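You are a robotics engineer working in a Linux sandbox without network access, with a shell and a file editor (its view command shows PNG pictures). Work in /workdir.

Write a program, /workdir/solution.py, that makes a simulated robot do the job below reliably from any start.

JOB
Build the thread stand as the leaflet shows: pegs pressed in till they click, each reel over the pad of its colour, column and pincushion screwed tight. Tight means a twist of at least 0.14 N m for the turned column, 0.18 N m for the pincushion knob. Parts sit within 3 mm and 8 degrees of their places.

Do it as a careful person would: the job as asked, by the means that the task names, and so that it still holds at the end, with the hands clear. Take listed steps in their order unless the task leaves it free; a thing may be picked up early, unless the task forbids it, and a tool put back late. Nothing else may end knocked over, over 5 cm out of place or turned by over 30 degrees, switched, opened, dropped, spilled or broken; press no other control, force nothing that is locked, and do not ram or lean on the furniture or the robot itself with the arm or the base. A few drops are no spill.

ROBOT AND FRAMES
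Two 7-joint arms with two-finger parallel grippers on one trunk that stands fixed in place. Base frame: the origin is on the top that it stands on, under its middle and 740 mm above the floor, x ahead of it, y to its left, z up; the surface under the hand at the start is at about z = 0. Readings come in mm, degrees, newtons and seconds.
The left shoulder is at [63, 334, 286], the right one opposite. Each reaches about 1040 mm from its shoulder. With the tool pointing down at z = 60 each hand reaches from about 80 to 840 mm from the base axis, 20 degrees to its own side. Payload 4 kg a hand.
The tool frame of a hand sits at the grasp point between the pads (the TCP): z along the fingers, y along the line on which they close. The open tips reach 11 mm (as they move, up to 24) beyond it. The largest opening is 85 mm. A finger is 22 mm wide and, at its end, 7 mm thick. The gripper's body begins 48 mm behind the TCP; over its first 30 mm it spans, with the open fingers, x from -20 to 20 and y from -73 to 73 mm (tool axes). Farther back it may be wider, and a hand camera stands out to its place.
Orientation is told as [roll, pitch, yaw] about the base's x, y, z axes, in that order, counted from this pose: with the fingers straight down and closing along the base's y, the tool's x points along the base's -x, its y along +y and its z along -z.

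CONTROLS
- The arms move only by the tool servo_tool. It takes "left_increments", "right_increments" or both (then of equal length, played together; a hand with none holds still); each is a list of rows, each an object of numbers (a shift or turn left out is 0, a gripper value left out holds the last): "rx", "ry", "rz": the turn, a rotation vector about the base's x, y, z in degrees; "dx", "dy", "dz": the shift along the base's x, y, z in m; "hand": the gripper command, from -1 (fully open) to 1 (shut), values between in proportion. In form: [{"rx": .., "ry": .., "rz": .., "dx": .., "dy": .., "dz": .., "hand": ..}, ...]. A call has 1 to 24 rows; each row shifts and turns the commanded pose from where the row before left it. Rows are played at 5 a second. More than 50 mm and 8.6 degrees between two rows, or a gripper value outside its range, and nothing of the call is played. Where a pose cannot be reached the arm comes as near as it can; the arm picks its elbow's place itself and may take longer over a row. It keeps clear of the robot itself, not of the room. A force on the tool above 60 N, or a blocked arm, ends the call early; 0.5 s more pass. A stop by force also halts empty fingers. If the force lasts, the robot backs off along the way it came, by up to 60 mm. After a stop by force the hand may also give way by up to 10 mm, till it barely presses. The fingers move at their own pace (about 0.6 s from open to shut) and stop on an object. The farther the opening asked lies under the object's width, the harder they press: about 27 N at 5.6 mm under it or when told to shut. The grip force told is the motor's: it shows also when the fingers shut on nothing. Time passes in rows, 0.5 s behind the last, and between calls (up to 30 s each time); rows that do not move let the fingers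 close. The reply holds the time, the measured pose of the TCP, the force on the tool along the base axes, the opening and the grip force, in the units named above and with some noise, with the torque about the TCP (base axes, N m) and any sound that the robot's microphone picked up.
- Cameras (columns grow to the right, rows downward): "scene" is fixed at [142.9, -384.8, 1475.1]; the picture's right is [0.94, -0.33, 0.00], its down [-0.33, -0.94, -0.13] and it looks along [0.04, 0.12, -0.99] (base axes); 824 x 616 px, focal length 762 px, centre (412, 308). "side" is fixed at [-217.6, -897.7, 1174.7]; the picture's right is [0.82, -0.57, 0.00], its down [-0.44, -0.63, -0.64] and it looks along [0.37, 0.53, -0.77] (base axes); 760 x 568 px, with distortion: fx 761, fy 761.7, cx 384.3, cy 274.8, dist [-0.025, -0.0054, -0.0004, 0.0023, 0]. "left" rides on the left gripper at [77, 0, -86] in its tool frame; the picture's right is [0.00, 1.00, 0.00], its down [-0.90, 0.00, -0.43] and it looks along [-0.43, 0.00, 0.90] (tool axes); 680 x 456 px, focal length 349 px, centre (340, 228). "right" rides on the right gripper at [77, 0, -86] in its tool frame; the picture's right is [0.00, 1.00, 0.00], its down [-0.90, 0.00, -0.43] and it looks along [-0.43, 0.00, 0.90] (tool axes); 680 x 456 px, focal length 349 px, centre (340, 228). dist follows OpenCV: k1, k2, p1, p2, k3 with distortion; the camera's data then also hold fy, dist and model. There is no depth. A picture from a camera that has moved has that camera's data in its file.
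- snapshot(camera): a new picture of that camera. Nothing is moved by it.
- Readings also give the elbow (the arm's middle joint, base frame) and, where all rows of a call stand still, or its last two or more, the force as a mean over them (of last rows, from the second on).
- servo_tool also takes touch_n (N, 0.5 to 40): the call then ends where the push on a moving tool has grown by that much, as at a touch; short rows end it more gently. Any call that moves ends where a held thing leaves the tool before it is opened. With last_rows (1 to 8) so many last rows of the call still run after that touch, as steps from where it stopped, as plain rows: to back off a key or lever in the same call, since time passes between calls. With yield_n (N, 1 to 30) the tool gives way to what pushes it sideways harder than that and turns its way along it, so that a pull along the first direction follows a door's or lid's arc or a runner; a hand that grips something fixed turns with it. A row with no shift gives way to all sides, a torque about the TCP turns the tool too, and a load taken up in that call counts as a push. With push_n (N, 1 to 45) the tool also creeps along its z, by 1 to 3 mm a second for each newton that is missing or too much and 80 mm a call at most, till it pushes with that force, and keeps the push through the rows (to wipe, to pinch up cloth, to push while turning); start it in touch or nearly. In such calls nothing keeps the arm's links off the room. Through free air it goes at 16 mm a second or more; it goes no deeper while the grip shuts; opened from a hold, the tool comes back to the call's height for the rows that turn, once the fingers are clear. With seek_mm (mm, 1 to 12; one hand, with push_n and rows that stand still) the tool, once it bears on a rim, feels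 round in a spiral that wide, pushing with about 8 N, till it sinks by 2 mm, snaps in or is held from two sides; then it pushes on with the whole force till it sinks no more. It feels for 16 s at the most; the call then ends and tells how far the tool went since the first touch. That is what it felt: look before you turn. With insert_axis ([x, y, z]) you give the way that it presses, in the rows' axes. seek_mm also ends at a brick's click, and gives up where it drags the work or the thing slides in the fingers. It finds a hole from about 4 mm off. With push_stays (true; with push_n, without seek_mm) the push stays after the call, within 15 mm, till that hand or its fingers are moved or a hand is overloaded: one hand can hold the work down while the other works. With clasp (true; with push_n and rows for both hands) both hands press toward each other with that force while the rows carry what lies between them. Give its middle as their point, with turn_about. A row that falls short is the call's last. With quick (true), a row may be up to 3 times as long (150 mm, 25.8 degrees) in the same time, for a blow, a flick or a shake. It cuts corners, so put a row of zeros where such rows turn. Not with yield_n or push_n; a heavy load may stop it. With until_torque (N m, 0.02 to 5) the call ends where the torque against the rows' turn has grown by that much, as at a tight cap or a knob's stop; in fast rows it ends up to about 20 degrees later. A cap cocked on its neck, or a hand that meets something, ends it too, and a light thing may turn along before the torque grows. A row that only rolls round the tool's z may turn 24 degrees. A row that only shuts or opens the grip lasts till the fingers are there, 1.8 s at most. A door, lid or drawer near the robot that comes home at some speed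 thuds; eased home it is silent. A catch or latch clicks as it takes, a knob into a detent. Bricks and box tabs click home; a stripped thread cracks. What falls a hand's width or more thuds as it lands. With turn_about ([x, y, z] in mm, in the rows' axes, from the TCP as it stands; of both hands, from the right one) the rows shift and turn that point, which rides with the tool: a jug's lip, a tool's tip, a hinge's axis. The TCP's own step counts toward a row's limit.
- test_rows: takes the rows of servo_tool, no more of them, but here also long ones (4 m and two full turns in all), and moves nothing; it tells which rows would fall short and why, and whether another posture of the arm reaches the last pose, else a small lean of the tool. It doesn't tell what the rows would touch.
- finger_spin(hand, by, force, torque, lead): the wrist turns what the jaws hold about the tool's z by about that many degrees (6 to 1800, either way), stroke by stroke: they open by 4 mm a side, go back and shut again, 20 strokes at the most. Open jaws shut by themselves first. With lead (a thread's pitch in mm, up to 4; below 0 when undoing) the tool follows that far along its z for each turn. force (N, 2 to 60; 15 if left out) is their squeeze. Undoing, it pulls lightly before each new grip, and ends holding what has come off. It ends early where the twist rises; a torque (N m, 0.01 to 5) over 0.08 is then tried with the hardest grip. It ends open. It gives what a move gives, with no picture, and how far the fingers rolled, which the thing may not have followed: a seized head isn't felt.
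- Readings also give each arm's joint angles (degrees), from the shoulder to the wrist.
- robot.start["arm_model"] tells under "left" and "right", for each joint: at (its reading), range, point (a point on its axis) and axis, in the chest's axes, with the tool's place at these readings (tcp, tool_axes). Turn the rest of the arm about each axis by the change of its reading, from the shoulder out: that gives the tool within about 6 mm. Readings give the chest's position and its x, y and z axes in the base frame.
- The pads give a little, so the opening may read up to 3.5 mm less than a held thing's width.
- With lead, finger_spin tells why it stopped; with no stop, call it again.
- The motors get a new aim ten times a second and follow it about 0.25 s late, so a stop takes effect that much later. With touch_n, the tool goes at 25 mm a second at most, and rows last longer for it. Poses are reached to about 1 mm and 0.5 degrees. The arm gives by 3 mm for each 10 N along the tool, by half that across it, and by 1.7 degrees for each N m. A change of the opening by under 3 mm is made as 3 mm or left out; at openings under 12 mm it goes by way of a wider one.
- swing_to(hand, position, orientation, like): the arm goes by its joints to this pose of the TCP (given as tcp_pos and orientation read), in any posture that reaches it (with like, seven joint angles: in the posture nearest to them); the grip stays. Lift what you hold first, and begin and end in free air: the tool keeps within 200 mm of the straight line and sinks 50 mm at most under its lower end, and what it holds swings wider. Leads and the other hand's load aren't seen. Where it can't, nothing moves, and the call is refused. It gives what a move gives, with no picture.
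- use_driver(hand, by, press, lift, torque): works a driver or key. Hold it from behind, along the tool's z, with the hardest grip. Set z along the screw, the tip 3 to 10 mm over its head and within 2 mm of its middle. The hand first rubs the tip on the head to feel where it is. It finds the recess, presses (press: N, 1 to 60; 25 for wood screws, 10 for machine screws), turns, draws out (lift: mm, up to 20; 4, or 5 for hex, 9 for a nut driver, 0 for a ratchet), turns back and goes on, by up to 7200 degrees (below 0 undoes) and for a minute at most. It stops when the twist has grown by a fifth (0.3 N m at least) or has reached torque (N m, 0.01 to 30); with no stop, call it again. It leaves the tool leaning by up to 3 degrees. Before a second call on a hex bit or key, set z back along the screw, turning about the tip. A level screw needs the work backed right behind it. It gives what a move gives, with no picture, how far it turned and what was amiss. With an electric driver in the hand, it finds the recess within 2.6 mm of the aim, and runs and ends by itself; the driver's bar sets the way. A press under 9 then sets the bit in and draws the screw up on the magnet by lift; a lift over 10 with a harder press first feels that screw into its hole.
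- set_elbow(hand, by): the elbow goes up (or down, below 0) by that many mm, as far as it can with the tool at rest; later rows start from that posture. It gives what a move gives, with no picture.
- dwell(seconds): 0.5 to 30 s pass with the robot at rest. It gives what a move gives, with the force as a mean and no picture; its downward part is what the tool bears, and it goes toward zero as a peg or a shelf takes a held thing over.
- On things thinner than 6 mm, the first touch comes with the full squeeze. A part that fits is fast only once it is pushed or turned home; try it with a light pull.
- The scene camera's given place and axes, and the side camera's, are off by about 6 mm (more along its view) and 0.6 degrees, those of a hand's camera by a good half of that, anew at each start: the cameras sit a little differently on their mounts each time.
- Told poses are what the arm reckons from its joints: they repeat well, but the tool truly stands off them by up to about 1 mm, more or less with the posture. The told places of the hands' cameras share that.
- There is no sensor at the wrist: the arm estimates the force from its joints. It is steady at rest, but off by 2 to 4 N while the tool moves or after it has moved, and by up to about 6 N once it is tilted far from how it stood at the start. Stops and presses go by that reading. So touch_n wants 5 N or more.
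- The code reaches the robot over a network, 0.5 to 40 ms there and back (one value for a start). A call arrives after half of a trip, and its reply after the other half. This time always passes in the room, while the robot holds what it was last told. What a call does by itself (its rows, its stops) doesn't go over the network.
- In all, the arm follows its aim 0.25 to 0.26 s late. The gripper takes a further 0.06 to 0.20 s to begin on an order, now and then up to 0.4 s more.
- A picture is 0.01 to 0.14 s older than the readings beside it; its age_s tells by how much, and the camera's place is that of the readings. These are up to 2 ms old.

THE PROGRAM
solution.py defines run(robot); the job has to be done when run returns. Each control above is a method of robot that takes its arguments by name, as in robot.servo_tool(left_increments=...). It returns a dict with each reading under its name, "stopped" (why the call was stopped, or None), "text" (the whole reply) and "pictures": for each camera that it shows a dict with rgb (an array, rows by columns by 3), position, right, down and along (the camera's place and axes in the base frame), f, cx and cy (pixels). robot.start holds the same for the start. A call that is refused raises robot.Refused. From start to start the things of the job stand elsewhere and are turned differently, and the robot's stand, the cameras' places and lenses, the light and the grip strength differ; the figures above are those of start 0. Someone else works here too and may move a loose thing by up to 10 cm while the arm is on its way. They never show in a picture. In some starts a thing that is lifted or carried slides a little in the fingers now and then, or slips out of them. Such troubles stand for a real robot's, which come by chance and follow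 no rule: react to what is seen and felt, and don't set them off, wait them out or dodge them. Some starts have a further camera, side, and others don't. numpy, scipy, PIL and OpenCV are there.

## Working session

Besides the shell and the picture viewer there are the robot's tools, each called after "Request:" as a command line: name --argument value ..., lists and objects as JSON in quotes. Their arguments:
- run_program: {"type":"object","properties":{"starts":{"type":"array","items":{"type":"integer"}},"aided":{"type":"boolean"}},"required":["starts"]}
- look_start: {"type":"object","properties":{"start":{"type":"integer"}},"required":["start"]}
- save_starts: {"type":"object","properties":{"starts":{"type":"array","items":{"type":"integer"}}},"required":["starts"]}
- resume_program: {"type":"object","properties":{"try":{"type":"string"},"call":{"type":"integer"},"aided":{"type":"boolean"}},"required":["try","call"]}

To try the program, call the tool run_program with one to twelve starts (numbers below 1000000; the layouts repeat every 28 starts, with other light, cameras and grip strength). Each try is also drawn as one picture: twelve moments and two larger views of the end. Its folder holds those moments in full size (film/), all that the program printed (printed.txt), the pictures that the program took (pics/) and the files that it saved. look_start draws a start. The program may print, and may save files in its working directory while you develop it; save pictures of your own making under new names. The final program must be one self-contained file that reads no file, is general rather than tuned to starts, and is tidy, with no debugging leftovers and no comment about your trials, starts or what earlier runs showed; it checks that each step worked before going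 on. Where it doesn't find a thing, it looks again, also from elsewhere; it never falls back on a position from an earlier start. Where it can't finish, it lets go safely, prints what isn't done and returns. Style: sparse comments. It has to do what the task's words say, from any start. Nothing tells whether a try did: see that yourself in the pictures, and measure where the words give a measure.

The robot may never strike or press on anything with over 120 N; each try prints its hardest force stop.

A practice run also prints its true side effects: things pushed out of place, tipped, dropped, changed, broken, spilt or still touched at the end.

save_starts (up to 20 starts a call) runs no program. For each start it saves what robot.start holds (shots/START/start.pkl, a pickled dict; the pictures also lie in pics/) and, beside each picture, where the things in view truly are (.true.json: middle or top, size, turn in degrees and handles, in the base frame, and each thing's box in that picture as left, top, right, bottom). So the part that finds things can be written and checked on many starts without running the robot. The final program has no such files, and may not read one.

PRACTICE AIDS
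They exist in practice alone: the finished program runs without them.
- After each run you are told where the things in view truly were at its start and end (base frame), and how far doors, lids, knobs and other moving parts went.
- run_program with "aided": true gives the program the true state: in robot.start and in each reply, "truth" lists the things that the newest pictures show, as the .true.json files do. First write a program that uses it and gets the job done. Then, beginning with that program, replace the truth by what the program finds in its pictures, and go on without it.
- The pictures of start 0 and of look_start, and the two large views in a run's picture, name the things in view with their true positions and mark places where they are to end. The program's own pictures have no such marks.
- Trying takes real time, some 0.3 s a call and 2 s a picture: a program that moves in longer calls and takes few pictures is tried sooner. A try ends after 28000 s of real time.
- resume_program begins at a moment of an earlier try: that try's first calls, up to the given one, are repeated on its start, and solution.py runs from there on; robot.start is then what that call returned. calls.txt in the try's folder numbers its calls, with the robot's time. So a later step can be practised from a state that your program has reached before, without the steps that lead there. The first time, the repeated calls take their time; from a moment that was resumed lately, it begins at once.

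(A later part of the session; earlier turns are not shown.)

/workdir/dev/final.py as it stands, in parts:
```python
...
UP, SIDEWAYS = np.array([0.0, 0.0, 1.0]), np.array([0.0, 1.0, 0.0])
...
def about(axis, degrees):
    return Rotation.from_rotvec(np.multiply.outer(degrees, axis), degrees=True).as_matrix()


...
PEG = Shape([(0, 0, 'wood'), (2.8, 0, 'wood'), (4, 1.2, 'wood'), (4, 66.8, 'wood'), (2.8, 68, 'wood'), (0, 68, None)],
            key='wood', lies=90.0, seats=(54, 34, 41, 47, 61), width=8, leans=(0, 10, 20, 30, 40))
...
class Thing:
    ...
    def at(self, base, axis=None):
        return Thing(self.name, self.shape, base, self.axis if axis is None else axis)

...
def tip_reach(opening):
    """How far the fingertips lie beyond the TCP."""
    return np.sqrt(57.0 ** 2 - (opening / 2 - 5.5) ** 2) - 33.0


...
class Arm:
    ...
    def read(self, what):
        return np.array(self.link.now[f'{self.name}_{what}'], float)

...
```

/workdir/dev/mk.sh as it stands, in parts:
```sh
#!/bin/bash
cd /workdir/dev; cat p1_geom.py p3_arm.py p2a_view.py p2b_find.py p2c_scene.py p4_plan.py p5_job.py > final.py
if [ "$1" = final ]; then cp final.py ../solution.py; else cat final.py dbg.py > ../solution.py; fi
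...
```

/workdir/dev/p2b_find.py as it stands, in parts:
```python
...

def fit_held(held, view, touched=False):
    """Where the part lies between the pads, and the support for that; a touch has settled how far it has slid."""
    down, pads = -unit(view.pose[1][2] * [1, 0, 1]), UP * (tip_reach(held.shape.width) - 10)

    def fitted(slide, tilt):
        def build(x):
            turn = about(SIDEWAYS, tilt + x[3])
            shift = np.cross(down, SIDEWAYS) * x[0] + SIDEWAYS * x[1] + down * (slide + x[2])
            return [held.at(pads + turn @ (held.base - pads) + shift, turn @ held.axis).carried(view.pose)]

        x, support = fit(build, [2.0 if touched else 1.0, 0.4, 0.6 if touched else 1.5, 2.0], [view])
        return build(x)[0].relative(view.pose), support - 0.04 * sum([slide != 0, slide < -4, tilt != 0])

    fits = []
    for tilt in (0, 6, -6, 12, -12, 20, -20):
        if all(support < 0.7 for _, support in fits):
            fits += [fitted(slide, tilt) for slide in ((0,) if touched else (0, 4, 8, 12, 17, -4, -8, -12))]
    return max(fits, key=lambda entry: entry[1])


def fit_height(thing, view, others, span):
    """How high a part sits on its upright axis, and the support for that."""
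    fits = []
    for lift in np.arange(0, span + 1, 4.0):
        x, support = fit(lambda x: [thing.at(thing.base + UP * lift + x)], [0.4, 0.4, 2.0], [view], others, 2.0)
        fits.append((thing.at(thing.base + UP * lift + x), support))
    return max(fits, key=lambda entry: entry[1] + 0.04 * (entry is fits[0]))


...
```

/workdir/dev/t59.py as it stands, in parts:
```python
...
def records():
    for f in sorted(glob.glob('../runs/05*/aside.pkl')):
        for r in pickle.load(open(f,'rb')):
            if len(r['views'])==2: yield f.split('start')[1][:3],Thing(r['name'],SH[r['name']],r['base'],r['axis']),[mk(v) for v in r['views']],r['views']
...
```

```bash
cd /workdir; cat dev/p1_geom.py
```

```text
"""Builds the thread stand: five pegs, five reels, the column, the pin dish and the pincushion knob.

Lengths are in mm, angles in degrees. Every part is a solid of revolution, placed by the middle of its
underside (base) and its axis. A pose of a hand is a pair (TCP position, matrix of the tool's axes).
"""
import collections
import contextlib
import copy
import itertools

import cv2
import numpy as np
from scipy import ndimage
from scipy.optimize import linear_sum_assignment
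from scipy.spatial.transform import Rotation

UP, SIDEWAYS = np.array([0.0, 0.0, 1.0]), np.array([0.0, 1.0, 0.0])
LEVEL = np.diag([-1.0, 1.0, -1.0])
DOWNWARD = np.diag([1.0, -1.0, -1.0])

COLOURS = ('red', 'yellow', 'green', 'blue', 'white')
BOARD_SIZE, BOARD_TOP = np.array([260.0, 270.0]), 8.0
FOOT_RADIUS, FOOT_TOP, STUD_TOP = 78.0, 22.0, 35.0
PAD_CIRCLE, PAD_TOP = 55.0, 32.0
PITCH = 1.25

# log red/green, log blue/green and log brightness over the table's; then the spreads of saturation, hue and brightness
MATERIALS = {
    'table': (-0.08, 0.00, -0.05, 0.02, 0.02, 0.30), 'tray': (-0.13, 0.15, 0.10, 0.025, 0.02, 0.30),
    'wood': (0.18, -0.30, -0.10, 0.06, 0.03, 0.35), 'walnut': (0.15, -0.02, -0.75, 0.11, 0.09, 0.30),
    'brass': (0.22, -0.80, -0.15, 0.22, 0.06, 0.45), 'steel': (0.00, 0.03, -0.05, 0.04, 0.04, 0.40),
    'hole': (0.20, -0.30, -1.60, 0.40, 0.35, 0.50), 'red': (0.72, -0.06, -0.70, 0.24, 0.07, 0.35),
    'yellow': (0.20, -0.85, -0.50, 0.25, 0.05, 0.35), 'green': (-0.30, -0.40, -0.80, 0.16, 0.10, 0.35),
    'blue': (-0.18, 0.45, -0.80, 0.14, 0.09, 0.38), 'white': (0.04, -0.06, -0.10, 0.05, 0.03, 0.35),
    'red pad': (0.82, 0.00, -0.25, 0.18, 0.03, 0.25), 'yellow pad': (0.17, -0.93, 0.08, 0.22, 0.04, 0.20),
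    'green pad': (-0.43, -0.39, -0.35, 0.13, 0.04, 0.25), 'blue pad': (-0.28, 0.52, -0.25, 0.11, 0.04, 0.22),
    'white pad': (0.00, 0.00, 0.38, 0.025, 0.025, 0.18)}


class Trouble(Exception):
    """A step did not work, but may on another attempt."""


class Stopped(Trouble):
    """An arm met something where free air was expected."""


class GiveUp(Exception):
    """The job cannot be finished."""


def unit(v):
    return v / np.linalg.norm(v, axis=-1, keepdims=True)


def about(axis, degrees):
    return Rotation.from_rotvec(np.multiply.outer(degrees, axis), degrees=True).as_matrix()


def rotvec(R):
    return Rotation.from_matrix(R).as_rotvec(degrees=True)


def angle(a, b):
    return np.degrees(np.arccos(np.clip(np.dot(a, b), -1, 1)))


def wrap(degrees):
    return (degrees + 180) % 360 - 180


def heading(v):
    return np.degrees(np.arctan2(v[..., 1], v[..., 0]))


def flat(degrees):
    a = np.radians(degrees)
    return np.stack([np.cos(a), np.sin(a), np.zeros_like(a)], -1)


def gap(a, b):
    return np.linalg.norm((np.asarray(a) - b)[..., :2], axis=-1)


def frame(axis):
    """Axes whose z is the given one and whose y is level."""
    y = np.cross(UP, axis)
    y = unit(y) if np.linalg.norm(y) > 1e-6 else SIDEWAYS
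    return np.column_stack([np.cross(y, axis), y, axis])


def align(a, b):
    """The smallest turn that takes direction a to direction b."""
    n = np.cross(a, b)
    return about(unit(n), angle(a, b)) if np.linalg.norm(n) > 1e-9 else np.eye(3)


class Shape:
    """Outline: (radius, height, material up to the next corner), from the underside out, up and in.

    key: the material to search for; lies: its tilt when on its side; seats: heights at which the pads can take it,
    the usual one first; width: what the jaws then read; leans: how far the tool may lean from its axis when upright.
    """

    def __init__(self, outline, key=None, lies=None, seats=(), width=None, leans=(0,)):
        self.corners = np.array([c[:2] for c in outline], float)
        self.materials = [c[2] for c in outline[:-1]]
        self.radius, self.height = self.corners.max(0)
        self.key, self.lies = key, lies
        self.seats, self.width, self.leans, self.plain = seats, width, leans, self
        self.reversible = np.allclose(self.corners[::-1] * [1, -1] + [0, self.height], self.corners)
        slopes = heading(np.diff(self.corners, axis=0))
        self.rims = [corner for i, corner in enumerate(self.corners[1:-1])
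                     if wrap(slopes[i + 1] - slopes[i]) > 38 or self.materials[i] != self.materials[i + 1]]
        self.cloud = self.surface(7.0)[0]
        self.patches = self.surface(np.clip(self.radius / 4, 3.0, 10.0))
        self.section = np.zeros((int(self.height * 5) + 5, int(self.radius * 5) + 5), np.uint8)
        cv2.fillPoly(self.section, [np.round(self.corners * 5 + [0, 1]).astype(np.int32)], 1)
        self.section = cv2.erode(self.section, np.ones((3, 3), np.uint8)).astype(bool)

    def endwise(self):
        """The same shape, as the jaws take it by its two ends."""
        shape = copy.copy(self)
        shape.width = self.height
        return shape

    def contains(self, local):
        rows, columns = self.section.shape
        return self.section[np.clip(local[..., 2] * 5 + 1.5, 0, rows - 1).astype(int),
                            np.minimum(np.hypot(local[..., 0], local[..., 1]) * 5 + 0.5, columns - 1).astype(int)]

    def surface(self, step):
        """Points, normals, areas and material numbers, about a step apart."""
        out = []
        for i, (a, b) in enumerate(zip(self.corners, self.corners[1:])):
            length = np.linalg.norm(b - a)
            rings = int(np.ceil(length / step))
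            out_r, out_z = (b - a)[::-1] * [1, -1] / length
            for k in range(rings):
                r, z = a + (b - a) * (k + 0.5) / rings
                n = max(6, int(2 * np.pi * r / step))
                ring = flat((np.arange(n) + k % 2 / 2) * 360 / n)
                out.append((ring * r + UP * z, ring * out_r + UP * out_z, np.full(n, 2 * np.pi * r * length / rings / n),
                            np.full(n, list(MATERIALS).index(self.materials[i]))))
        return [np.concatenate(column) for column in zip(*out)]


def reel_shape(colour):
    return Shape([(0, 0.8, 'hole'), (4.3, 0.8, 'wood'), (16, 0, 'wood'), (16, 5, 'wood'), (14.8, 5, colour), (14.8, 41, 'wood'),
                  (16, 41, 'wood'), (16, 46, 'wood'), (4.3, 45.2, 'hole'), (0, 45.2, None)],
                 key=colour, lies=90.0, seats=(32, 23, 39, 16), width=32, leans=(0, 10, 20, 30, 37, 41, 45, 60))


PEG = Shape([(0, 0, 'wood'), (2.8, 0, 'wood'), (4, 1.2, 'wood'), (4, 66.8, 'wood'), (2.8, 68, 'wood'), (0, 68, None)],
            key='wood', lies=90.0, seats=(54, 34, 41, 47, 61), width=8, leans=(0, 10, 20, 30, 40))
SOCKET = Shape([(0, 0, 'wood'), (9.5, 0, 'wood'), (9.5, 16, 'wood'), (5.1, 16, 'hole'), (0, 16, None)])
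COLUMN = Shape([(0, 0, 'walnut'), (11.8, 0, 'walnut'), (11.8, 16, 'walnut'), (8.8, 22, 'walnut'), (8.8, 45, 'walnut'),
                (12.2, 52, 'walnut'), (12.2, 85, 'walnut'), (3.9, 85, 'steel'), (3.9, 109, 'steel'), (0, 109, None)],
               key='walnut', lies=90.0, seats=(72, 58, 65, 80, 8), width=24.7, leans=(0, 10, 20, 30))
DISH = Shape([(0, 0, 'hole'), (4.1, 0, 'brass'), (48, 0, 'brass'), (48, 9, 'brass'), (45, 9, 'brass'), (45, 3, 'brass'),
              (12, 3, 'brass'), (12, 16, 'brass'), (4.1, 16, 'hole'), (0, 16, None)],
             key='brass', seats=(12,), width=24, leans=(0, 8, 15))
KNOB = Shape([(0, 0, 'walnut'), (14.7, 0, 'walnut'), (14.7, 12, 'walnut'), (17.6, 12, 'walnut'), (17.6, 21.5, 'red'),
              (23.2, 33, 'red'), (19.8, 45, 'red'), (9.5, 49.5, 'red'), (0, 50, None)],
             key='red', lies=76.0, seats=(35,), width=46, leans=(0, 10, 20))
DISC = Shape([(0, 0, 'walnut'), (77.6, 0, 'walnut'), (77.6, 18.5, 'walnut'), (71, FOOT_TOP, 'walnut'), (3.9, FOOT_TOP, 'steel'),
              (3.9, STUD_TOP, 'steel'), (0, STUD_TOP, None)], key='walnut')
PLINTH = Shape([(0, 0, 'steel'), (46, 0, 'steel'), (46, 37, 'steel'), (0, 37, None)])
REELS = {c: reel_shape(c) for c in COLOURS}
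PADS = {c: Shape([(0, 0, c), (19.6, 0, c), (19.6, 10, c + ' pad'), (4.1, 9.2, 'hole'), (0, 9.2, None)]) for c in COLOURS}


class Thing:
    def __init__(self, name, shape, base, axis=UP):
        self.name, self.shape = name, shape
        self.base, self.axis = np.array(base, float), np.array(axis, float)

    def at(self, base, axis=None):
        return Thing(self.name, self.shape, base, self.axis if axis is None else axis)

    def carried(self, pose):
        return self.at(pose[0] + pose[1] @ self.base, pose[1] @ self.axis)

    def relative(self, pose):
        return self.at((self.base - pose[0]) @ pose[1], self.axis @ pose[1])

    def flipped(self):
        return self.at(self.top, -self.axis)

    @property
    def top(self):
        return self.base + self.axis * self.shape.height

    @property
    def middle(self):
        return self.base + self.axis * self.shape.height / 2

    @property
    def tilt(self):
        return angle(self.axis, UP)

    def cloud(self):
        return self.base + self.shape.cloud @ frame(self.axis).T

    def hides(self, points, eye):
        """Which of the points lie behind this thing, seen from the eye."""
        axes = frame(self.axis)
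        local, rays = (points - self.base) @ axes, unit(eye - points) @ axes
        reach = np.hypot(self.shape.radius, self.shape.height / 2)
        offset = UP * self.shape.height / 2 - local
        nearest = (offset * rays).sum(1)
        hidden = ((offset ** 2).sum(1) - nearest ** 2 < reach ** 2) & (nearest > -reach)
        steps = np.maximum(nearest[hidden] - reach, 0.8)[:, None] + np.arange(0, 2 * reach, 1.5)
        hidden[hidden] = self.shape.contains(local[hidden, None] + rays[hidden, None] * steps[..., None]).any(1)
        return hidden

    def contour(self, place, step):
        """Points and tangents of the rims and of the outline, seen from a place."""
        axes, shape = frame(self.axis), self.shape
        eye = (place - self.base) @ axes
        points, tangents = [], []
        for r, z in shape.rims:
            n = int(np.clip(2 * np.pi * r / step, 10, 72))
            turns = (np.arange(n) + 0.5) * 360 / n
            points.append(flat(turns) * r + UP * z)
            tangents.append(flat(turns + 90))
        for a, b in zip(shape.corners, shape.corners[1:]):
            dr, dz = b - a
            cosine = (a[0] + dr / dz * (eye[2] - a[1])) / max(np.hypot(*eye[:2]), 1e-6) if dz > 2 else 1
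            if abs(cosine) < 0.97:
                n = int(np.ceil(dz / step))
                r, z = (a + (b - a) * ((np.arange(n) + 0.5) / n)[:, None]).T
                for out in flat(heading(eye) + np.degrees(np.arccos(cosine)) * np.array([1, -1])):
                    points.append(out * r[:, None] + UP * z[:, None])
                    tangents.append(np.tile(unit(out * dr + UP * dz), (n, 1)))
        return self.base + np.concatenate(points) @ axes.T, np.concatenate(tangents) @ axes.T


class Board:
    """A board's middle on the table and the heading of its first side. It can be fitted like a thing."""

    def __init__(self, base, turn, size=BOARD_SIZE):
        self.base = self.middle = np.array(base, float)
        self.turn, self.axis, self.half = turn, flat(turn), np.asarray(size) / 2
        self.axes = about(UP, turn)[:, :2]
        self.corners = self.base + (np.array([[1, 1], [-1, 1], [-1, -1], [1, -1]]) * self.half) @ self.axes.T

    def covers(self, points, margin):
        return (abs((points - self.base) @ self.axes) < self.half + margin).all(-1)

    def hides(self, points, eye):
        return np.zeros(len(points), bool)

    def contour(self, place, step):
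        points, tangents = [], []
        for a, b in zip(self.corners, np.roll(self.corners, -1, 0)):
            for height in (BOARD_TOP, 0.0)[:1 + (np.cross(place - a, b - a)[2] > 0)]:
                points.append(np.linspace(a, b, int(self.half[0] / step) + 3)[1:-1] + UP * height)
                tangents.append(np.tile(unit(b - a), (len(points[-1]), 1)))
        return np.concatenate(points), np.concatenate(tangents)


class Foot:
    """The foot's middle on the table and the heading of its first pad."""

    def __init__(self, base, turn):
        self.base, self.turn = np.array(base, float), turn

    def place(self, colour=None):
        if colour is None:
            return self.base.copy()
        return self.base + PAD_CIRCLE * flat(self.turn + 72.0 * COLOURS.index(colour))

    def pieces(self):
        pads = [Thing(c + ' pad', PADS[c], self.place(c) + UP * FOOT_TOP) for c in COLOURS]
        return [Thing('foot', DISC, self.base)] + pads
```

```bash
cd /workdir; cat dev/p2c_scene.py; cat dev/ends.py; cat my/check043.py; ls runs | tail -12
```

```text
# ---------------------------------------------------------------- the scene

class Step:
    """A part and its pad (None: the middle); the heights at which it enters, comes to rest and is home."""

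    def __init__(self, name, shape, pad, entry, rest, home=None, twist=None):
        self.name, self.shape, self.pad = name, shape, pad
        self.entry, self.rest, self.home, self.twist = entry, rest, home or rest, twist

    def __str__(self):
        return f'peg in the {self.pad} pad' if self.shape is PEG else self.name

    def on(self, foot, height):
        return Thing(self.name, self.shape, foot.place(self.pad) + UP * height)


# The leaflet's order; within a stage it is free.
STAGES = ([Step('peg', PEG, c, PAD_TOP, FOOT_TOP) for c in COLOURS],
          [Step(c + ' reel', REELS[c], c, 90.0, PAD_TOP) for c in COLOURS],
          [Step('column', COLUMN, None, STUD_TOP, 27.0, FOOT_TOP, twist=0.25)],
          [Step('dish', DISH, None, 131.0, 107.0)],
          [Step('knob', KNOB, None, 131.0, 130.0, 123.0, twist=0.35)])
STEPS = [step for stage in STAGES for step in stage]


class Scene:
    """Where things are believed to be. A loose part is a list: the part, then its socket if it has one."""

    def __init__(self):
        self.ground = self.foot = None
        self.loose, self.sockets, self.mounted = [], [], {}

    def stand(self, foot=None, without=None):
        foot = foot or self.foot
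        return foot.pieces() + [step.on(foot, height) for step, height in self.mounted.items() if step is not without]

    def things(self, without=None):
        everything = self.stand() + self.sockets + [thing for part in self.loose for thing in part]
        return [thing for thing in everything if thing is not without]

    def near(self, thing, reach=170):
        return [other for other in self.things(thing) if gap(other.middle, thing.middle) < reach]

    def find_foot(self, views):
        """Checks the foot where it was, or else looks for it everywhere."""
        def confirmed(foot):
            chosen = best_views(views, foot.base + UP * PAD_TOP, [])
            for slack in (7.0, 3.0):
                foot, support, _ = self.fitted_foot(foot, chosen, slack=slack)
            if support > (0.55 if all(view.eye.trim.any() for view in chosen) else 0.3) and likeness(self.stand(foot), chosen, self.ground)[0] > 0.7:
                self.foot = foot
            return self.foot is foot

        if self.foot and confirmed(self.foot):
            return True
        postures = [self.stand(Foot([0, 0, 0], turn)) for turn in np.arange(0, 360, 10.0)]
        for place in seeds(DISC, views, self.ground, [], 15)[:2]:
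            for _ in range(3 if self.mounted else 1):
                chosen = best_views(views, place + UP * PAD_TOP, [])
                things = best_posture(postures, place, chosen, self.ground, []) if chosen else postures[0]
                place = things[0].base
            if chosen and confirmed(Foot(place, heading(things[1].base - place))):
                return True
        return False

    def fitted_foot(self, foot, views, others=(), slack=4.0, trimmed=False, without=None):
        """The foot fitted to the views, the support for it, and the change to the camera's trim."""
        def moved(x):
            return Foot(foot.base + [x[0], x[1], 0], foot.turn + x[2])

        spread = [slack] * 3 + [3, 3, 7, 0.35, 0.35, 0.35] * trimmed
        x, support = fit(lambda x: self.stand(moved(x), without), spread, views, others, slack, trimmed)
        return moved(x), support, x[3:]

    def fit_foot(self, view, others, without=None):
        """Corrects the foot's place from a close view; False if it is not there."""
        foot, support, _ = self.fitted_foot(self.foot, [view], others, without=without)
        if support < 0.75:
            for shift in flat(np.arange(4) * 90.0) * 6:
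                other = self.fitted_foot(Foot(self.foot.base + shift, self.foot.turn), [view], others, without=without)
                foot, support = other[:2] if other[1] > support + 0.04 else (foot, support)
        if support > 0.55:
            self.foot = foot
        return support > 0.55

    def open_steps(self):
        """The steps of the first unfinished stage whose parts are not on the stand."""
        return next(filter(None, ([step for step in stage if step not in self.mounted] for stage in STAGES)), [])

    def seats(self, sockets, wanted):
        """For each socket and each open place of the stand, the parts that may stand in it."""
        yield from ([[Thing('peg', PEG, socket.base), socket]] for socket in sockets if 'peg' in wanted)
        shapes = {step.name: step.shape for step in self.open_steps()}
        for step in self.open_steps():
            yield [[Thing(name, shape, step.on(self.foot, step.rest + (shape is PEG)).base)] for name, shape in shapes.items()]

    def find_parts(self, views, wanted):
        """Looks for the loose parts of the wanted names, the plainly placed ones first; returns their sightings."""
        sockets = self.sockets + [socket for part in self.loose for socket in part[1:]]
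        found, known, wanted, ground = [], self.stand(), list(wanted), self.ground

        def keep(new):
            for sighting in list(new):
                if sighting.part.name in wanted:
                    wanted.remove(sighting.part.name)
                    found.append(sighting)
                    known.extend(sighting.things)
                    explain(sighting.things, views, ground)

        for view in views:
            view.odds = None
        for options in self.seats(sockets, wanted):
            chosen, near = surroundings(options[0][0].top, views, known)
            there = [Sighting(things, chosen, ground, near, seated=True) for things in options if chosen]
            keep(sighting for sighting in sorted(there, key=lambda sighting: -sighting.like)[:1] if sighting.clear)
        explain(self.stand() + sockets, views, ground)
        for thorough in (False, True):
            for name, shape in (('dish', DISH), ('knob', KNOB), ('column', COLUMN)):
                keep(sightings(name, shape, views, ground, known, 3 if thorough else 6, thorough) if name in wanted else [])
            keep(sort_reels([c for c in COLOURS if c + ' reel' in wanted], views, ground, known, thorough))
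            for _ in range(wanted.count('peg') if thorough else int('peg' in wanted)):
                pegs = sightings('peg', PEG, views, ground, known, 4 if thorough else 10, thorough)
                keep(pegs[:1] if thorough else pegs)
        self.loose = [sighting.things for sighting in found]
        self.sockets = [socket for socket in sockets if all(gap(socket.base, t.base) > 15 for t in known if t.shape is SOCKET)]
        return found

    def adopt(self):
        """Counts a loose part that stands in its own place as put there; a peg is fitted anew, for its click."""
        for step, part in itertools.product(self.open_steps(), list(self.loose)):
            thing = part[0]
            if (thing.name == step.name and step.shape is not PEG and thing.tilt < 8
                    and gap(thing.base, self.foot.place(step.pad)) < 4 and thing.base[2] < max(step.entry - 3, step.rest + 3)):
                self.mounted[step] = max(thing.base[2], step.home)
                self.loose.remove(part)

    def on_foot(self, thing):
        return gap(thing.cloud(), self.foot.base).min() < FOOT_RADIUS - 5
import sys,glob,cv2,numpy as np
ims=[]
for d in sorted(sum((glob.glob(f'/workdir/runs/{r}_start*') for r in sys.argv[1:]),[])):
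    fs=sorted(f for f in glob.glob(d+'/film/*.png')+glob.glob(d+'/film/*.jpg') if f.split('/')[-1][0].isdigit())
    pair=[cv2.resize(cv2.imread(f),(300,225),interpolation=cv2.INTER_AREA) for f in (fs[0],fs[-1])]
    cv2.putText(pair[0],d.split('start')[1],(5,20),0,0.7,(0,255,255),2); ims.append(np.hstack(pair))
while len(ims)%3: ims.append(0*ims[0])
cv2.imwrite('/workdir/my/ends.png',np.vstack([np.hstack(ims[i:i+3]) for i in range(0,len(ims),3)]))
import numpy as np, cv2
# foot (x, y, turn); reels red..white; pegs; dish
D={400:((354,-163,156),[(377,-113),(313,-126),(307,-190),(365,-217),(409,-169)],[(377,-113),(313,-126),(306,-190),(365,-217),(409,-169)],(353,-163)),
401:((297,-69,-84),[(242,-74),(285,-122),(344,-97),(338,-33),(275,-19)],[(285,-123),(344,-97),(338,-33),(275,-19),(242,-74)],(297,-69)),
402:((232,253,-180),[(231,308),(180,269),(200,208),(264,208),(284,270)],[(232,308),(180,269),(200,208),(265,208),(284,270)],(232,253)),
403:((267,-110,-66),[(216,-132),(272,-164),(321,-122),(295,-63),(230,-69)],[(217,-132),(321,-121),(295,-62),(230,-69),(272,-165)],(266,-110)),
404:((357,-144,-9),[(350,-199),(407,-169),(396,-105),(333,-96),(304,-153)],[(349,-199),(406,-169),(396,-105),(332,-95),(303,-153)],(358,-144)),
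405:((330,-185,-97),[(276,-180),(307,-235),(371,-223),(379,-159),(319,-131)],[(276,-179),(307,-235),(371,-222),(378,-158),(319,-131)],(330,-185)),
406:((280,-217,-5),[(275,-273),(331,-240),(317,-176),(253,-170),(226,-229)],[(275,-272),(331,-239),(317,-176),(252,-170),(227,-230)],(280,-218)),
407:((303,-75,-83),[(249,-82),(294,-129),(352,-102),(344,-38),(280,-26)],[(249,-83),(293,-130),(352,-102),(343,-38),(280,-26)],(304,-76)),
408:((254,207,-85),[(199,202),(241,153),(300,178),(295,243),(233,257)],[(199,202),(241,153),(301,178),(295,243),(232,257)],(254,207)),
409:((285,-68,46),[(325,-106),(334,-42),(276,-14),(230,-61),(261,-117)],[(325,-106),(334,-42),(275,-14),(231,-60),(261,-117)],(285,-67)),
410:((223,-23,-72),[(171,-41),(223,-78),(275,-40),(254,21),(189,21)],[(170,-41),(223,-78),(275,-40),(255,21),(190,21)],(222,-24)),
411:((272,-78,-25),[(249,-128),(312,-116),(320,-52),(262,-25),(218,-72)],[(249,-128),(312,-116),(320,-52),(262,-24),(217,-71)],(271,-78))}
for s,(f,r,g,d) in D.items():
    a=np.radians(f[2]-90+72*np.arange(5)); p=np.c_[f[0]+55*np.cos(a),f[1]+55*np.sin(a)]
    print(s,'reels',np.round(np.linalg.norm(p-np.array(r),axis=1),1),'pegs',np.round(np.linalg.norm(p[:,None]-np.array(g),axis=2).min(1).max(),1),'dish',round(float(np.hypot(d[0]-f[0],d[1]-f[1])),1))
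for n in ('00_0s','11_775s'):
    im=cv2.imread(f'/workdir/runs/043_start407/film/{n}.png').astype(float); h,w=im.shape[:2]
    m=(im[...,2]-im[...,0]>55); m[:int(.25*h)]=0; m[:,int(.43*w):]=0
    ys,xs=np.nonzero(m[int(.32*h):int(.37*h)]); print(n,im.shape,'board left/right px',np.percentile(xs,[0.5,99.5]),'top px',np.percentile(np.nonzero(m[:,int(.33*w):int(.38*w)])[0],[0.5,99.5]))
045_start426
045_start427
046_start423
047_start423
048_start423
049_start423
050_start402
050_start403
050_start404
050_start408
050_start409
050_start423
```

```bash
cd /workdir; cat dev/t60.py; cat dev/ed.py; nproc
```

```text
exec(open('t59.py').read().split("if __name__")[0])
from multiprocessing import Pool
REC=list(records())
def job(i):
    s,held,V,R=REC[i]; rng=np.random.default_rng(i); out=[]
    true=fit_held(held,V[1],True)[0]; pads=UP*(tip_reach(held.shape.width)-10)
    for n in range(10 if held.shape is not PEG else 3):
        sl,ti=rng.uniform(0,14)*(n%3!=1),rng.uniform(-16,16)*(n%3!=0)
        T=about(SIDEWAYS,-ti); prior=true.at(pads+T@(true.base-UP*sl-pads),T@true.axis)
        row=[]
        for v in V:
            h,S=fit_held(prior,v); seen=np.linalg.norm(h.base-prior.base)>2.5
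            if seen: h,S=fit_held(prior.at(prior.base+UP*(true.base[2]-prior.base[2])),v,True)
            row+=[abs(h.base[0]-true.base[0]),abs(h.base[2]-true.base[2]),S,seen]
        out.append((held.name,sl,ti,*row))
    return out
if __name__=='__main__':
    res=sum(Pool(8).map(job,range(len(REC))),[])
    for name in('peg','column','knob'):
        a=np.array([r[1:] for r in res if r[0]==name],float)
        for k,w in((2,'stand'),(6,'aside')):
            bad=(a[:,k]>2)|(a[:,k+1]>3.5); print(name,w,len(a),'bad',bad.sum(),'of these trusted',(bad&(a[:,k+2]>.5)).sum(),'gross',(a[:,k]>8).sum(),'unnoticed',(bad&(a[:,k+3]==0)).sum(), 'unnoticed&S>.65',(bad&(a[:,k+3]==0)&(a[:,k+2]>.65)).sum())
        print(a[(a[:,6]>2)|(a[:,7]>3.5)][:,[0,1,6,7,8,9]])
def sub(f, pairs):
    s=open(f).read()
    for a,b in pairs:
        assert s.count(a)==1,(f,a,s.count(a))
        s=s.replace(a,b)
    open(f,'w').write(s)
def between(f,a,b,new):
    s=open(f).read(); i=s.index(a); j=s.index(b,i) if b else len(s); open(f,'w').write(s[:i]+new+s[j:])
2
```

```bash
cd /workdir; python dev/ends.py 044 045; ls runs/044_start412 runs/044_start412/film; cat runs/044_start412/printed.txt | tail -5
```

```text
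runs/044_start412:
calls.txt
film
film.png
pics
printed.txt
solution.py

runs/044_start412/film:
00_0s.png
01_34s.png
02_64s.png
03_101s.png
04_126s.png
05_156s.png
06_206s.png
07_255s.png
08_319s.png
09_395s.png
10_572s.png
11_793s.png
The thread stand is built.
```

View /workdir/my/ends.png

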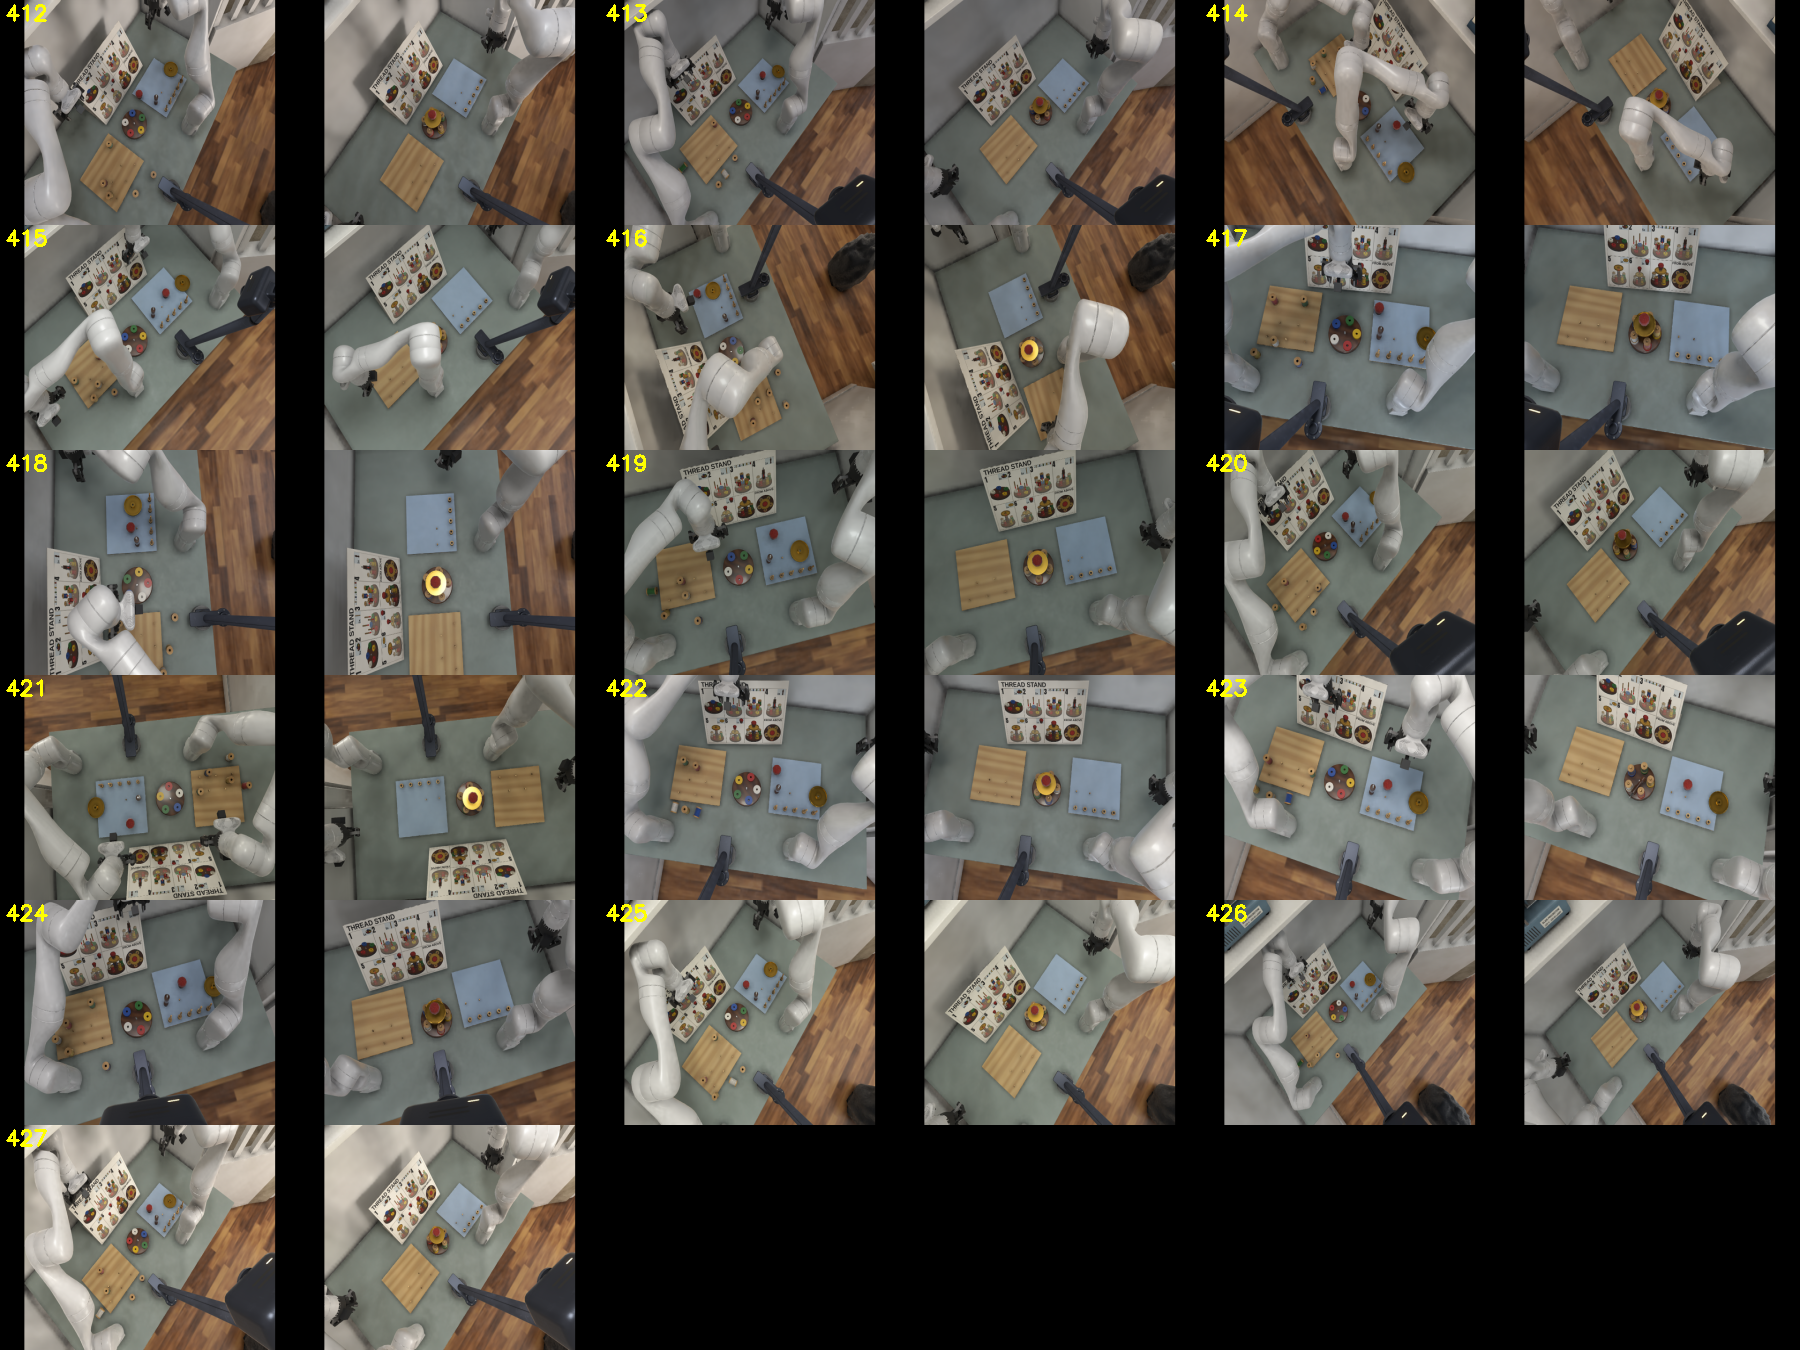

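View /workdir/runs/044_start414/film.png

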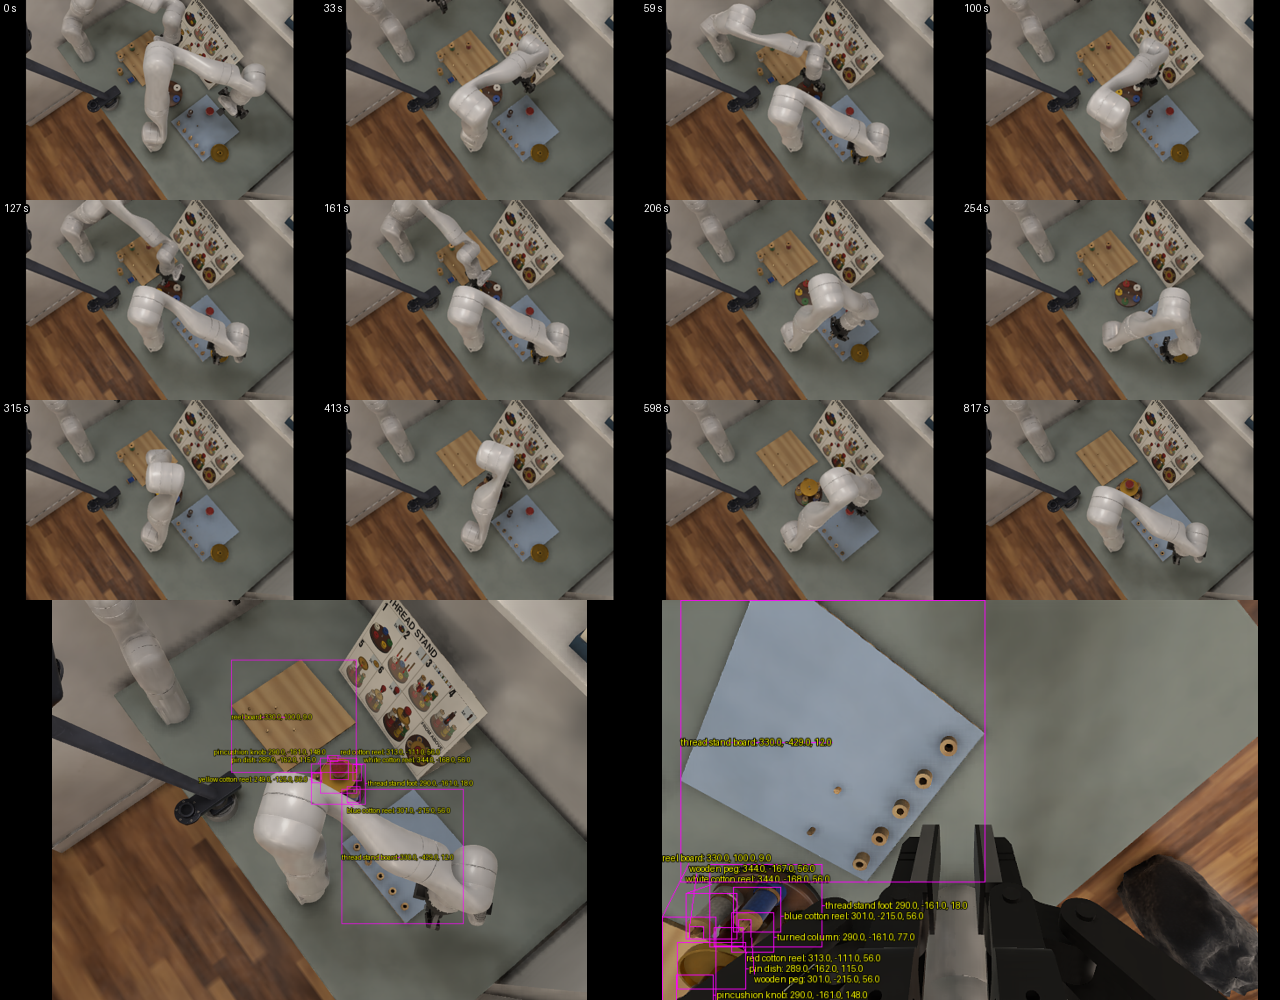

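```bash
cd /workdir; for s in 412 414; do ls runs/044_start$s/pics | grep -v json | tail -8 | tr '\n' ' '; echo; done; python - <<'E'
import glob,cv2,numpy as np
rows=[]
for s in (412,414):
    fs=sorted(f for f in glob.glob(f'/workdir/runs/044_start{s}/pics/*') if not f.endswith('json') and ('left' in f or 'right' in f))
    rows.append(np.hstack([cv2.imread(fs[i]) for i in (-8,-7)]))
cv2.imwrite('/workdir/my/close.png',np.vstack(rows))
E
```

```text
354_right.png 358_right.png 365_right.png 371_right.png 376_right.png 385_right.png 395_right.png 406_right.png 
356_right.png 367_right.png 371_right.png 378_right.png 387_right.png 391_right.png 399_right.png 413_right.png 
```

View /workdir/my/close.png

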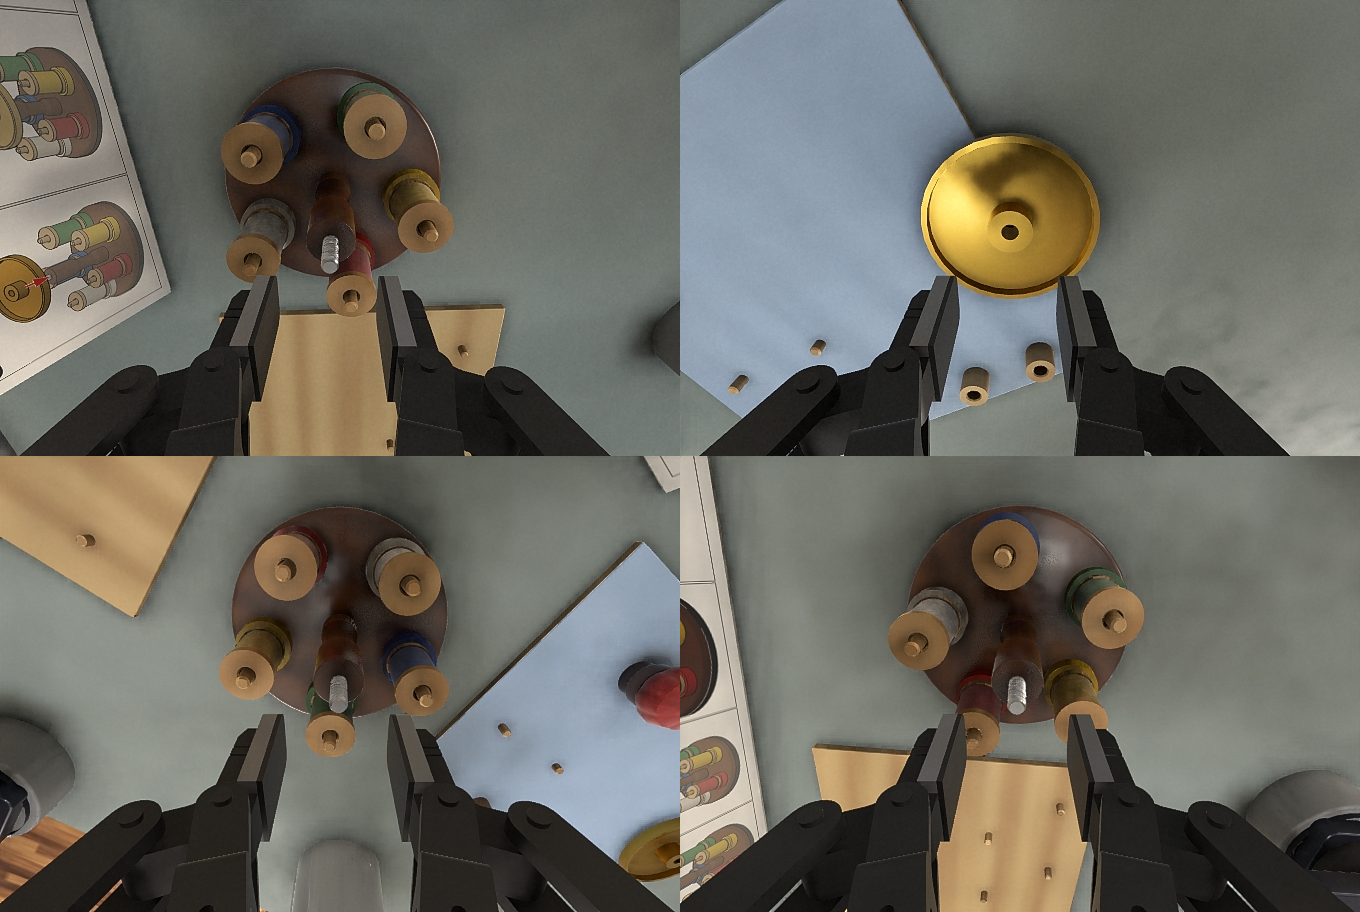

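```bash
cd /workdir/dev; cat t59.py | head -30; cat > t61.py <<'E'
exec(open('t59.py').read().split("if __name__")[0])
from multiprocessing import Pool
import time
REC=[r for r in records() if r[1].shape is PEG]
src=open('p2b_find.py').read(); src=src[src.index('def fit_held'):src.index('def fit_height')]
FH={}
for th in (0.7,0.8):
    exec(src.replace('fit_held','fh').replace('support < 0.7',f'support < {th}')); FH[th]=fh
def job(i):
    s,held,V,R=REC[i]; rng=np.random.default_rng(i); out=[]
    true,S0=fit_held(held,V[1],True); pads=UP*(tip_reach(held.shape.width)-10)
    S1=fit_held(held,V[0])[1]
    for n in range(3):
        sl,ti=rng.uniform(0,14)*(n%3!=1),rng.uniform(-16,16)*(n%3!=0)
        T=about(SIDEWAYS,-ti); prior=true.at(pads+T@(true.base-UP*sl-pads),T@true.axis)
        row=[]
        for th,f in FH.items():
            h,S=f(prior,V[0]); v=V[0]
            if S<0.7 or np.linalg.norm(h.base-prior.base)>2.5: v=V[1]; h,S=f(prior,v)
            seen=np.linalg.norm(h.base-prior.base)>2.5
            if seen: h,S=f(prior.at(prior.base+UP*(true.base[2]-prior.base[2])),v,True)
            row+=[abs(h.base[0]-true.base[0]),abs(h.base[2]-true.base[2]),S,seen]
        out.append((S0,S1,sl,ti,*row))
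    return out
if __name__=='__main__':
    a=np.array(sum(Pool(2).map(job,range(len(REC))),[]),float)
    np.set_printoptions(precision=2,suppress=True,linewidth=150)
    print('true support aside',np.percentile(a[:,0],[0,10,50]),'stand',np.percentile(a[:,1],[0,10,50]))
    for k in (4,8):
        bad=(a[:,k]>2)|(a[:,k+1]>3.5); print(k,len(a),'bad',bad.sum(),'gross',(a[:,k]>6).sum(),'unnoticed',(bad&(a[:,k+3]==0)).sum())
    print(a[(a[:,8]>2)|(a[:,9]>3.5)][:,2:])
E
time python t61.py
```

```text
exec(open('lib.py').read())
SH={s.name:s.shape for s in STEPS}
def mk(r):
    e=Eye(); e.trim,e.tints,e.level=r['trim'],r['tints'],r['level']
    return View(r['picture'],e,r['pose'],r['opening'],BODIES)
def records():
    for f in sorted(glob.glob('../runs/05*/aside.pkl')):
        for r in pickle.load(open(f,'rb')):
            if len(r['views'])==2: yield f.split('start')[1][:3],Thing(r['name'],SH[r['name']],r['base'],r['axis']),[mk(v) for v in r['views']],r['views']
def true_mid(rec,thing):
    c=[t for t in rec['truth'] if thing.name in t['name']]
    t=min(c,key=lambda t:np.linalg.norm(np.array(t['centre'])-thing.middle)) if c else None
    return (np.array(t['centre']),t['tilt']) if t and np.linalg.norm(np.array(t['centre'])-thing.middle)<30 else (np.full(3,np.nan),-1)
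if __name__=='__main__':
    ims=[]
    for s,held,V,R in records():
        line=f'{s} {held.name:6}'
        for v,r in zip(V,R):
            h,S=fit_held(held,v); w=h.carried(v.pose); m,tt=true_mid(r,w)
            line+=' | S%.2f d%s ez%+.1f t%.0f/%d'%(S,np.round(h.base-held.base,1)[[0,2]].tolist(),(w.middle-m)[2],w.tilt,tt)
            if held.shape is COLUMN: ims.append(draw(v,[w],size=330,pad=40))
        print(line)
    sheet(ims[:12],12)
true support aside [0.76 0.82 0.98] stand [0.67 0.9  0.98]
4 90 bad 27 gross 9 unnoticed 13
8 90 bad 16 gross 4 unnoticed 3
[[ 11.39  13.21   6.13   0.33   0.81   1.     6.13   0.33   0.81   1.  ]
 [  0.    14.36  12.21   1.89   0.7    0.     7.72   0.62   0.83   1.  ]
 [  0.    -8.79   2.31   7.32   0.73   0.     2.02   7.54   0.65   1.  ]
 [  4.2   11.95   4.65   2.85   0.67   1.     4.65   2.85   0.67   1.  ]
 [  0.     9.23  11.57   2.51   0.81   1.    11.57   2.51   0.81   1.  ]
 [  0.     8.88   6.72   0.84   0.77   0.     4.81   0.74   0.85   1.  ]
 [ 10.03  13.29   8.45   6.27   0.74   0.     2.97   1.52   0.83   1.  ]
 [  0.   -10.26   1.16   3.54   0.85   1.     1.16   3.54   0.85   1.  ]
 [  1.08  14.29   5.39   0.12   0.83   1.     5.39   0.12   0.83   1.  ]
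 [  0.    11.52   7.62   0.19   0.8    1.     3.49   0.17   0.81   1.  ]
 [  4.35   6.98   5.77   0.02   0.88   1.     5.77   0.02   0.88   1.  ]
 [  0.     4.9    2.44   0.03   0.89   1.     2.44   0.03   0.89   1.  ]
 [  6.43  15.61   8.61   0.46   0.81   1.     8.61   0.46   0.81   1.  ]
 [  0.    -4.22   2.6    0.15   0.85   0.     2.6    0.15   0.85   0.  ]
 [  0.    -5.65   5.03   0.23   0.84   0.     5.03   0.23   0.84   0.  ]
 [  0.7   -5.46   4.3    0.53   0.85   0.     4.3    0.53   0.85   0.  ]]
real	0m33.450s
user	1m3.164s
sys	0m0.179s
```

```bash
cd /workdir/dev; sed -i 's/for th in (0.7,0.8)/for th in (0.8,0.9)/' t61.py; time python t61.py
```

```text
true support aside [0.76 0.82 0.98] stand [0.67 0.9  0.98]
4 90 bad 16 gross 4 unnoticed 3
8 90 bad 4 gross 1 unnoticed 0
[[  0.    -8.79   2.02   7.54   0.65   1.     2.02   7.54   0.65   1.  ]
 [  4.2   11.95   4.65   2.85   0.67   1.     4.65   2.85   0.67   1.  ]
 [  0.   -10.26   1.16   3.54   0.85   1.     1.16   3.54   0.85   1.  ]
 [  9.15  11.31   1.14   1.77   0.87   1.    17.32   4.48   0.89   1.  ]]
real	0m49.864s
user	1m30.966s
sys	0m0.107s
```

```bash
cd /workdir/dev; cat > t62.py <<'E'
exec(open('t59.py').read().split("if __name__")[0])
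from multiprocessing import Pool
import time
REC=list(records())
src=open('p2b_find.py').read(); src=src[src.index('def fit_held'):src.index('def fit_height')]
FH={}
for th in (0.7,0.9):
    exec(src.replace('fit_held','fh').replace('support < 0.7',f'support < {th}')); FH[th]=fh
def job(i):
    s,held,V,R=REC[i]; rng=np.random.default_rng(i+100); out=[]
    true,S0=fit_held(held,V[1],True); pads=UP*(tip_reach(held.shape.width)-10)
    for n in range(4 if held.shape is PEG else 10):
        sl,ti=rng.uniform(0,14)*(n%3!=1),rng.uniform(-16,16)*(n%3!=0)
        T=about(SIDEWAYS,-ti); prior=true.at(pads+T@(true.base-UP*sl-pads),T@true.axis) if n else held
        row=[]
        for th,f in FH.items():
            t=time.process_time(); h,S=f(prior,V[0]); v=V[0]; t=time.process_time()-t
            if S<0.7 or np.linalg.norm(h.base-prior.base)>2.5: v=V[1]; h,S=f(prior,v)
            seen=np.linalg.norm(h.base-prior.base)>2.5
            if seen: h,S=f(prior.at(prior.base+UP*(true.base[2]-prior.base[2])),v,True)
            row+=[abs(h.base[0]-true.base[0]),abs(h.base[2]-true.base[2]),S,seen,t]
        out.append((held.name,n,sl,ti,*row))
    return out
if __name__=='__main__':
    res=sum(Pool(2).map(job,range(len(REC)),1),[])
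    for name in('peg','column','knob'):
      for pert in (0,1):
        a=np.array([r[1:] for r in res if r[0]==name and (r[1]>0)==pert],float)
        for k,w in((3,.7),(8,.9)):
            bad=(a[:,k]>2)|(a[:,k+1]>3.5); print(name,'moved' if pert else 'as held',w,len(a),'bad',bad.sum(),'gross',(a[:,k]>6).sum(),'seen',int(a[:,k+3].sum()),'t %.1f'%a[:,k+4].mean())
E
time python t62.py
```

```text
peg as held 0.7 30 bad 0 gross 0 seen 1 t 0.1
peg as held 0.9 30 bad 0 gross 0 seen 1 t 0.1
peg moved 0.7 90 bad 28 gross 14 seen 75 t 0.1
peg moved 0.9 90 bad 2 gross 1 seen 84 t 0.2
column as held 0.7 6 bad 0 gross 0 seen 0 t 0.7
column as held 0.9 6 bad 0 gross 0 seen 0 t 1.0
column moved 0.7 54 bad 4 gross 3 seen 41 t 0.8
column moved 0.9 54 bad 3 gross 3 seen 42 t 1.0
knob as held 0.7 6 bad 0 gross 0 seen 0 t 0.5
knob as held 0.9 6 bad 0 gross 0 seen 0 t 1.1
knob moved 0.7 54 bad 7 gross 0 seen 45 t 0.7
knob moved 0.9 54 bad 7 gross 0 seen 45 t 1.1
real	4m20.557s
user	8m18.518s
sys	0m2.314s
```

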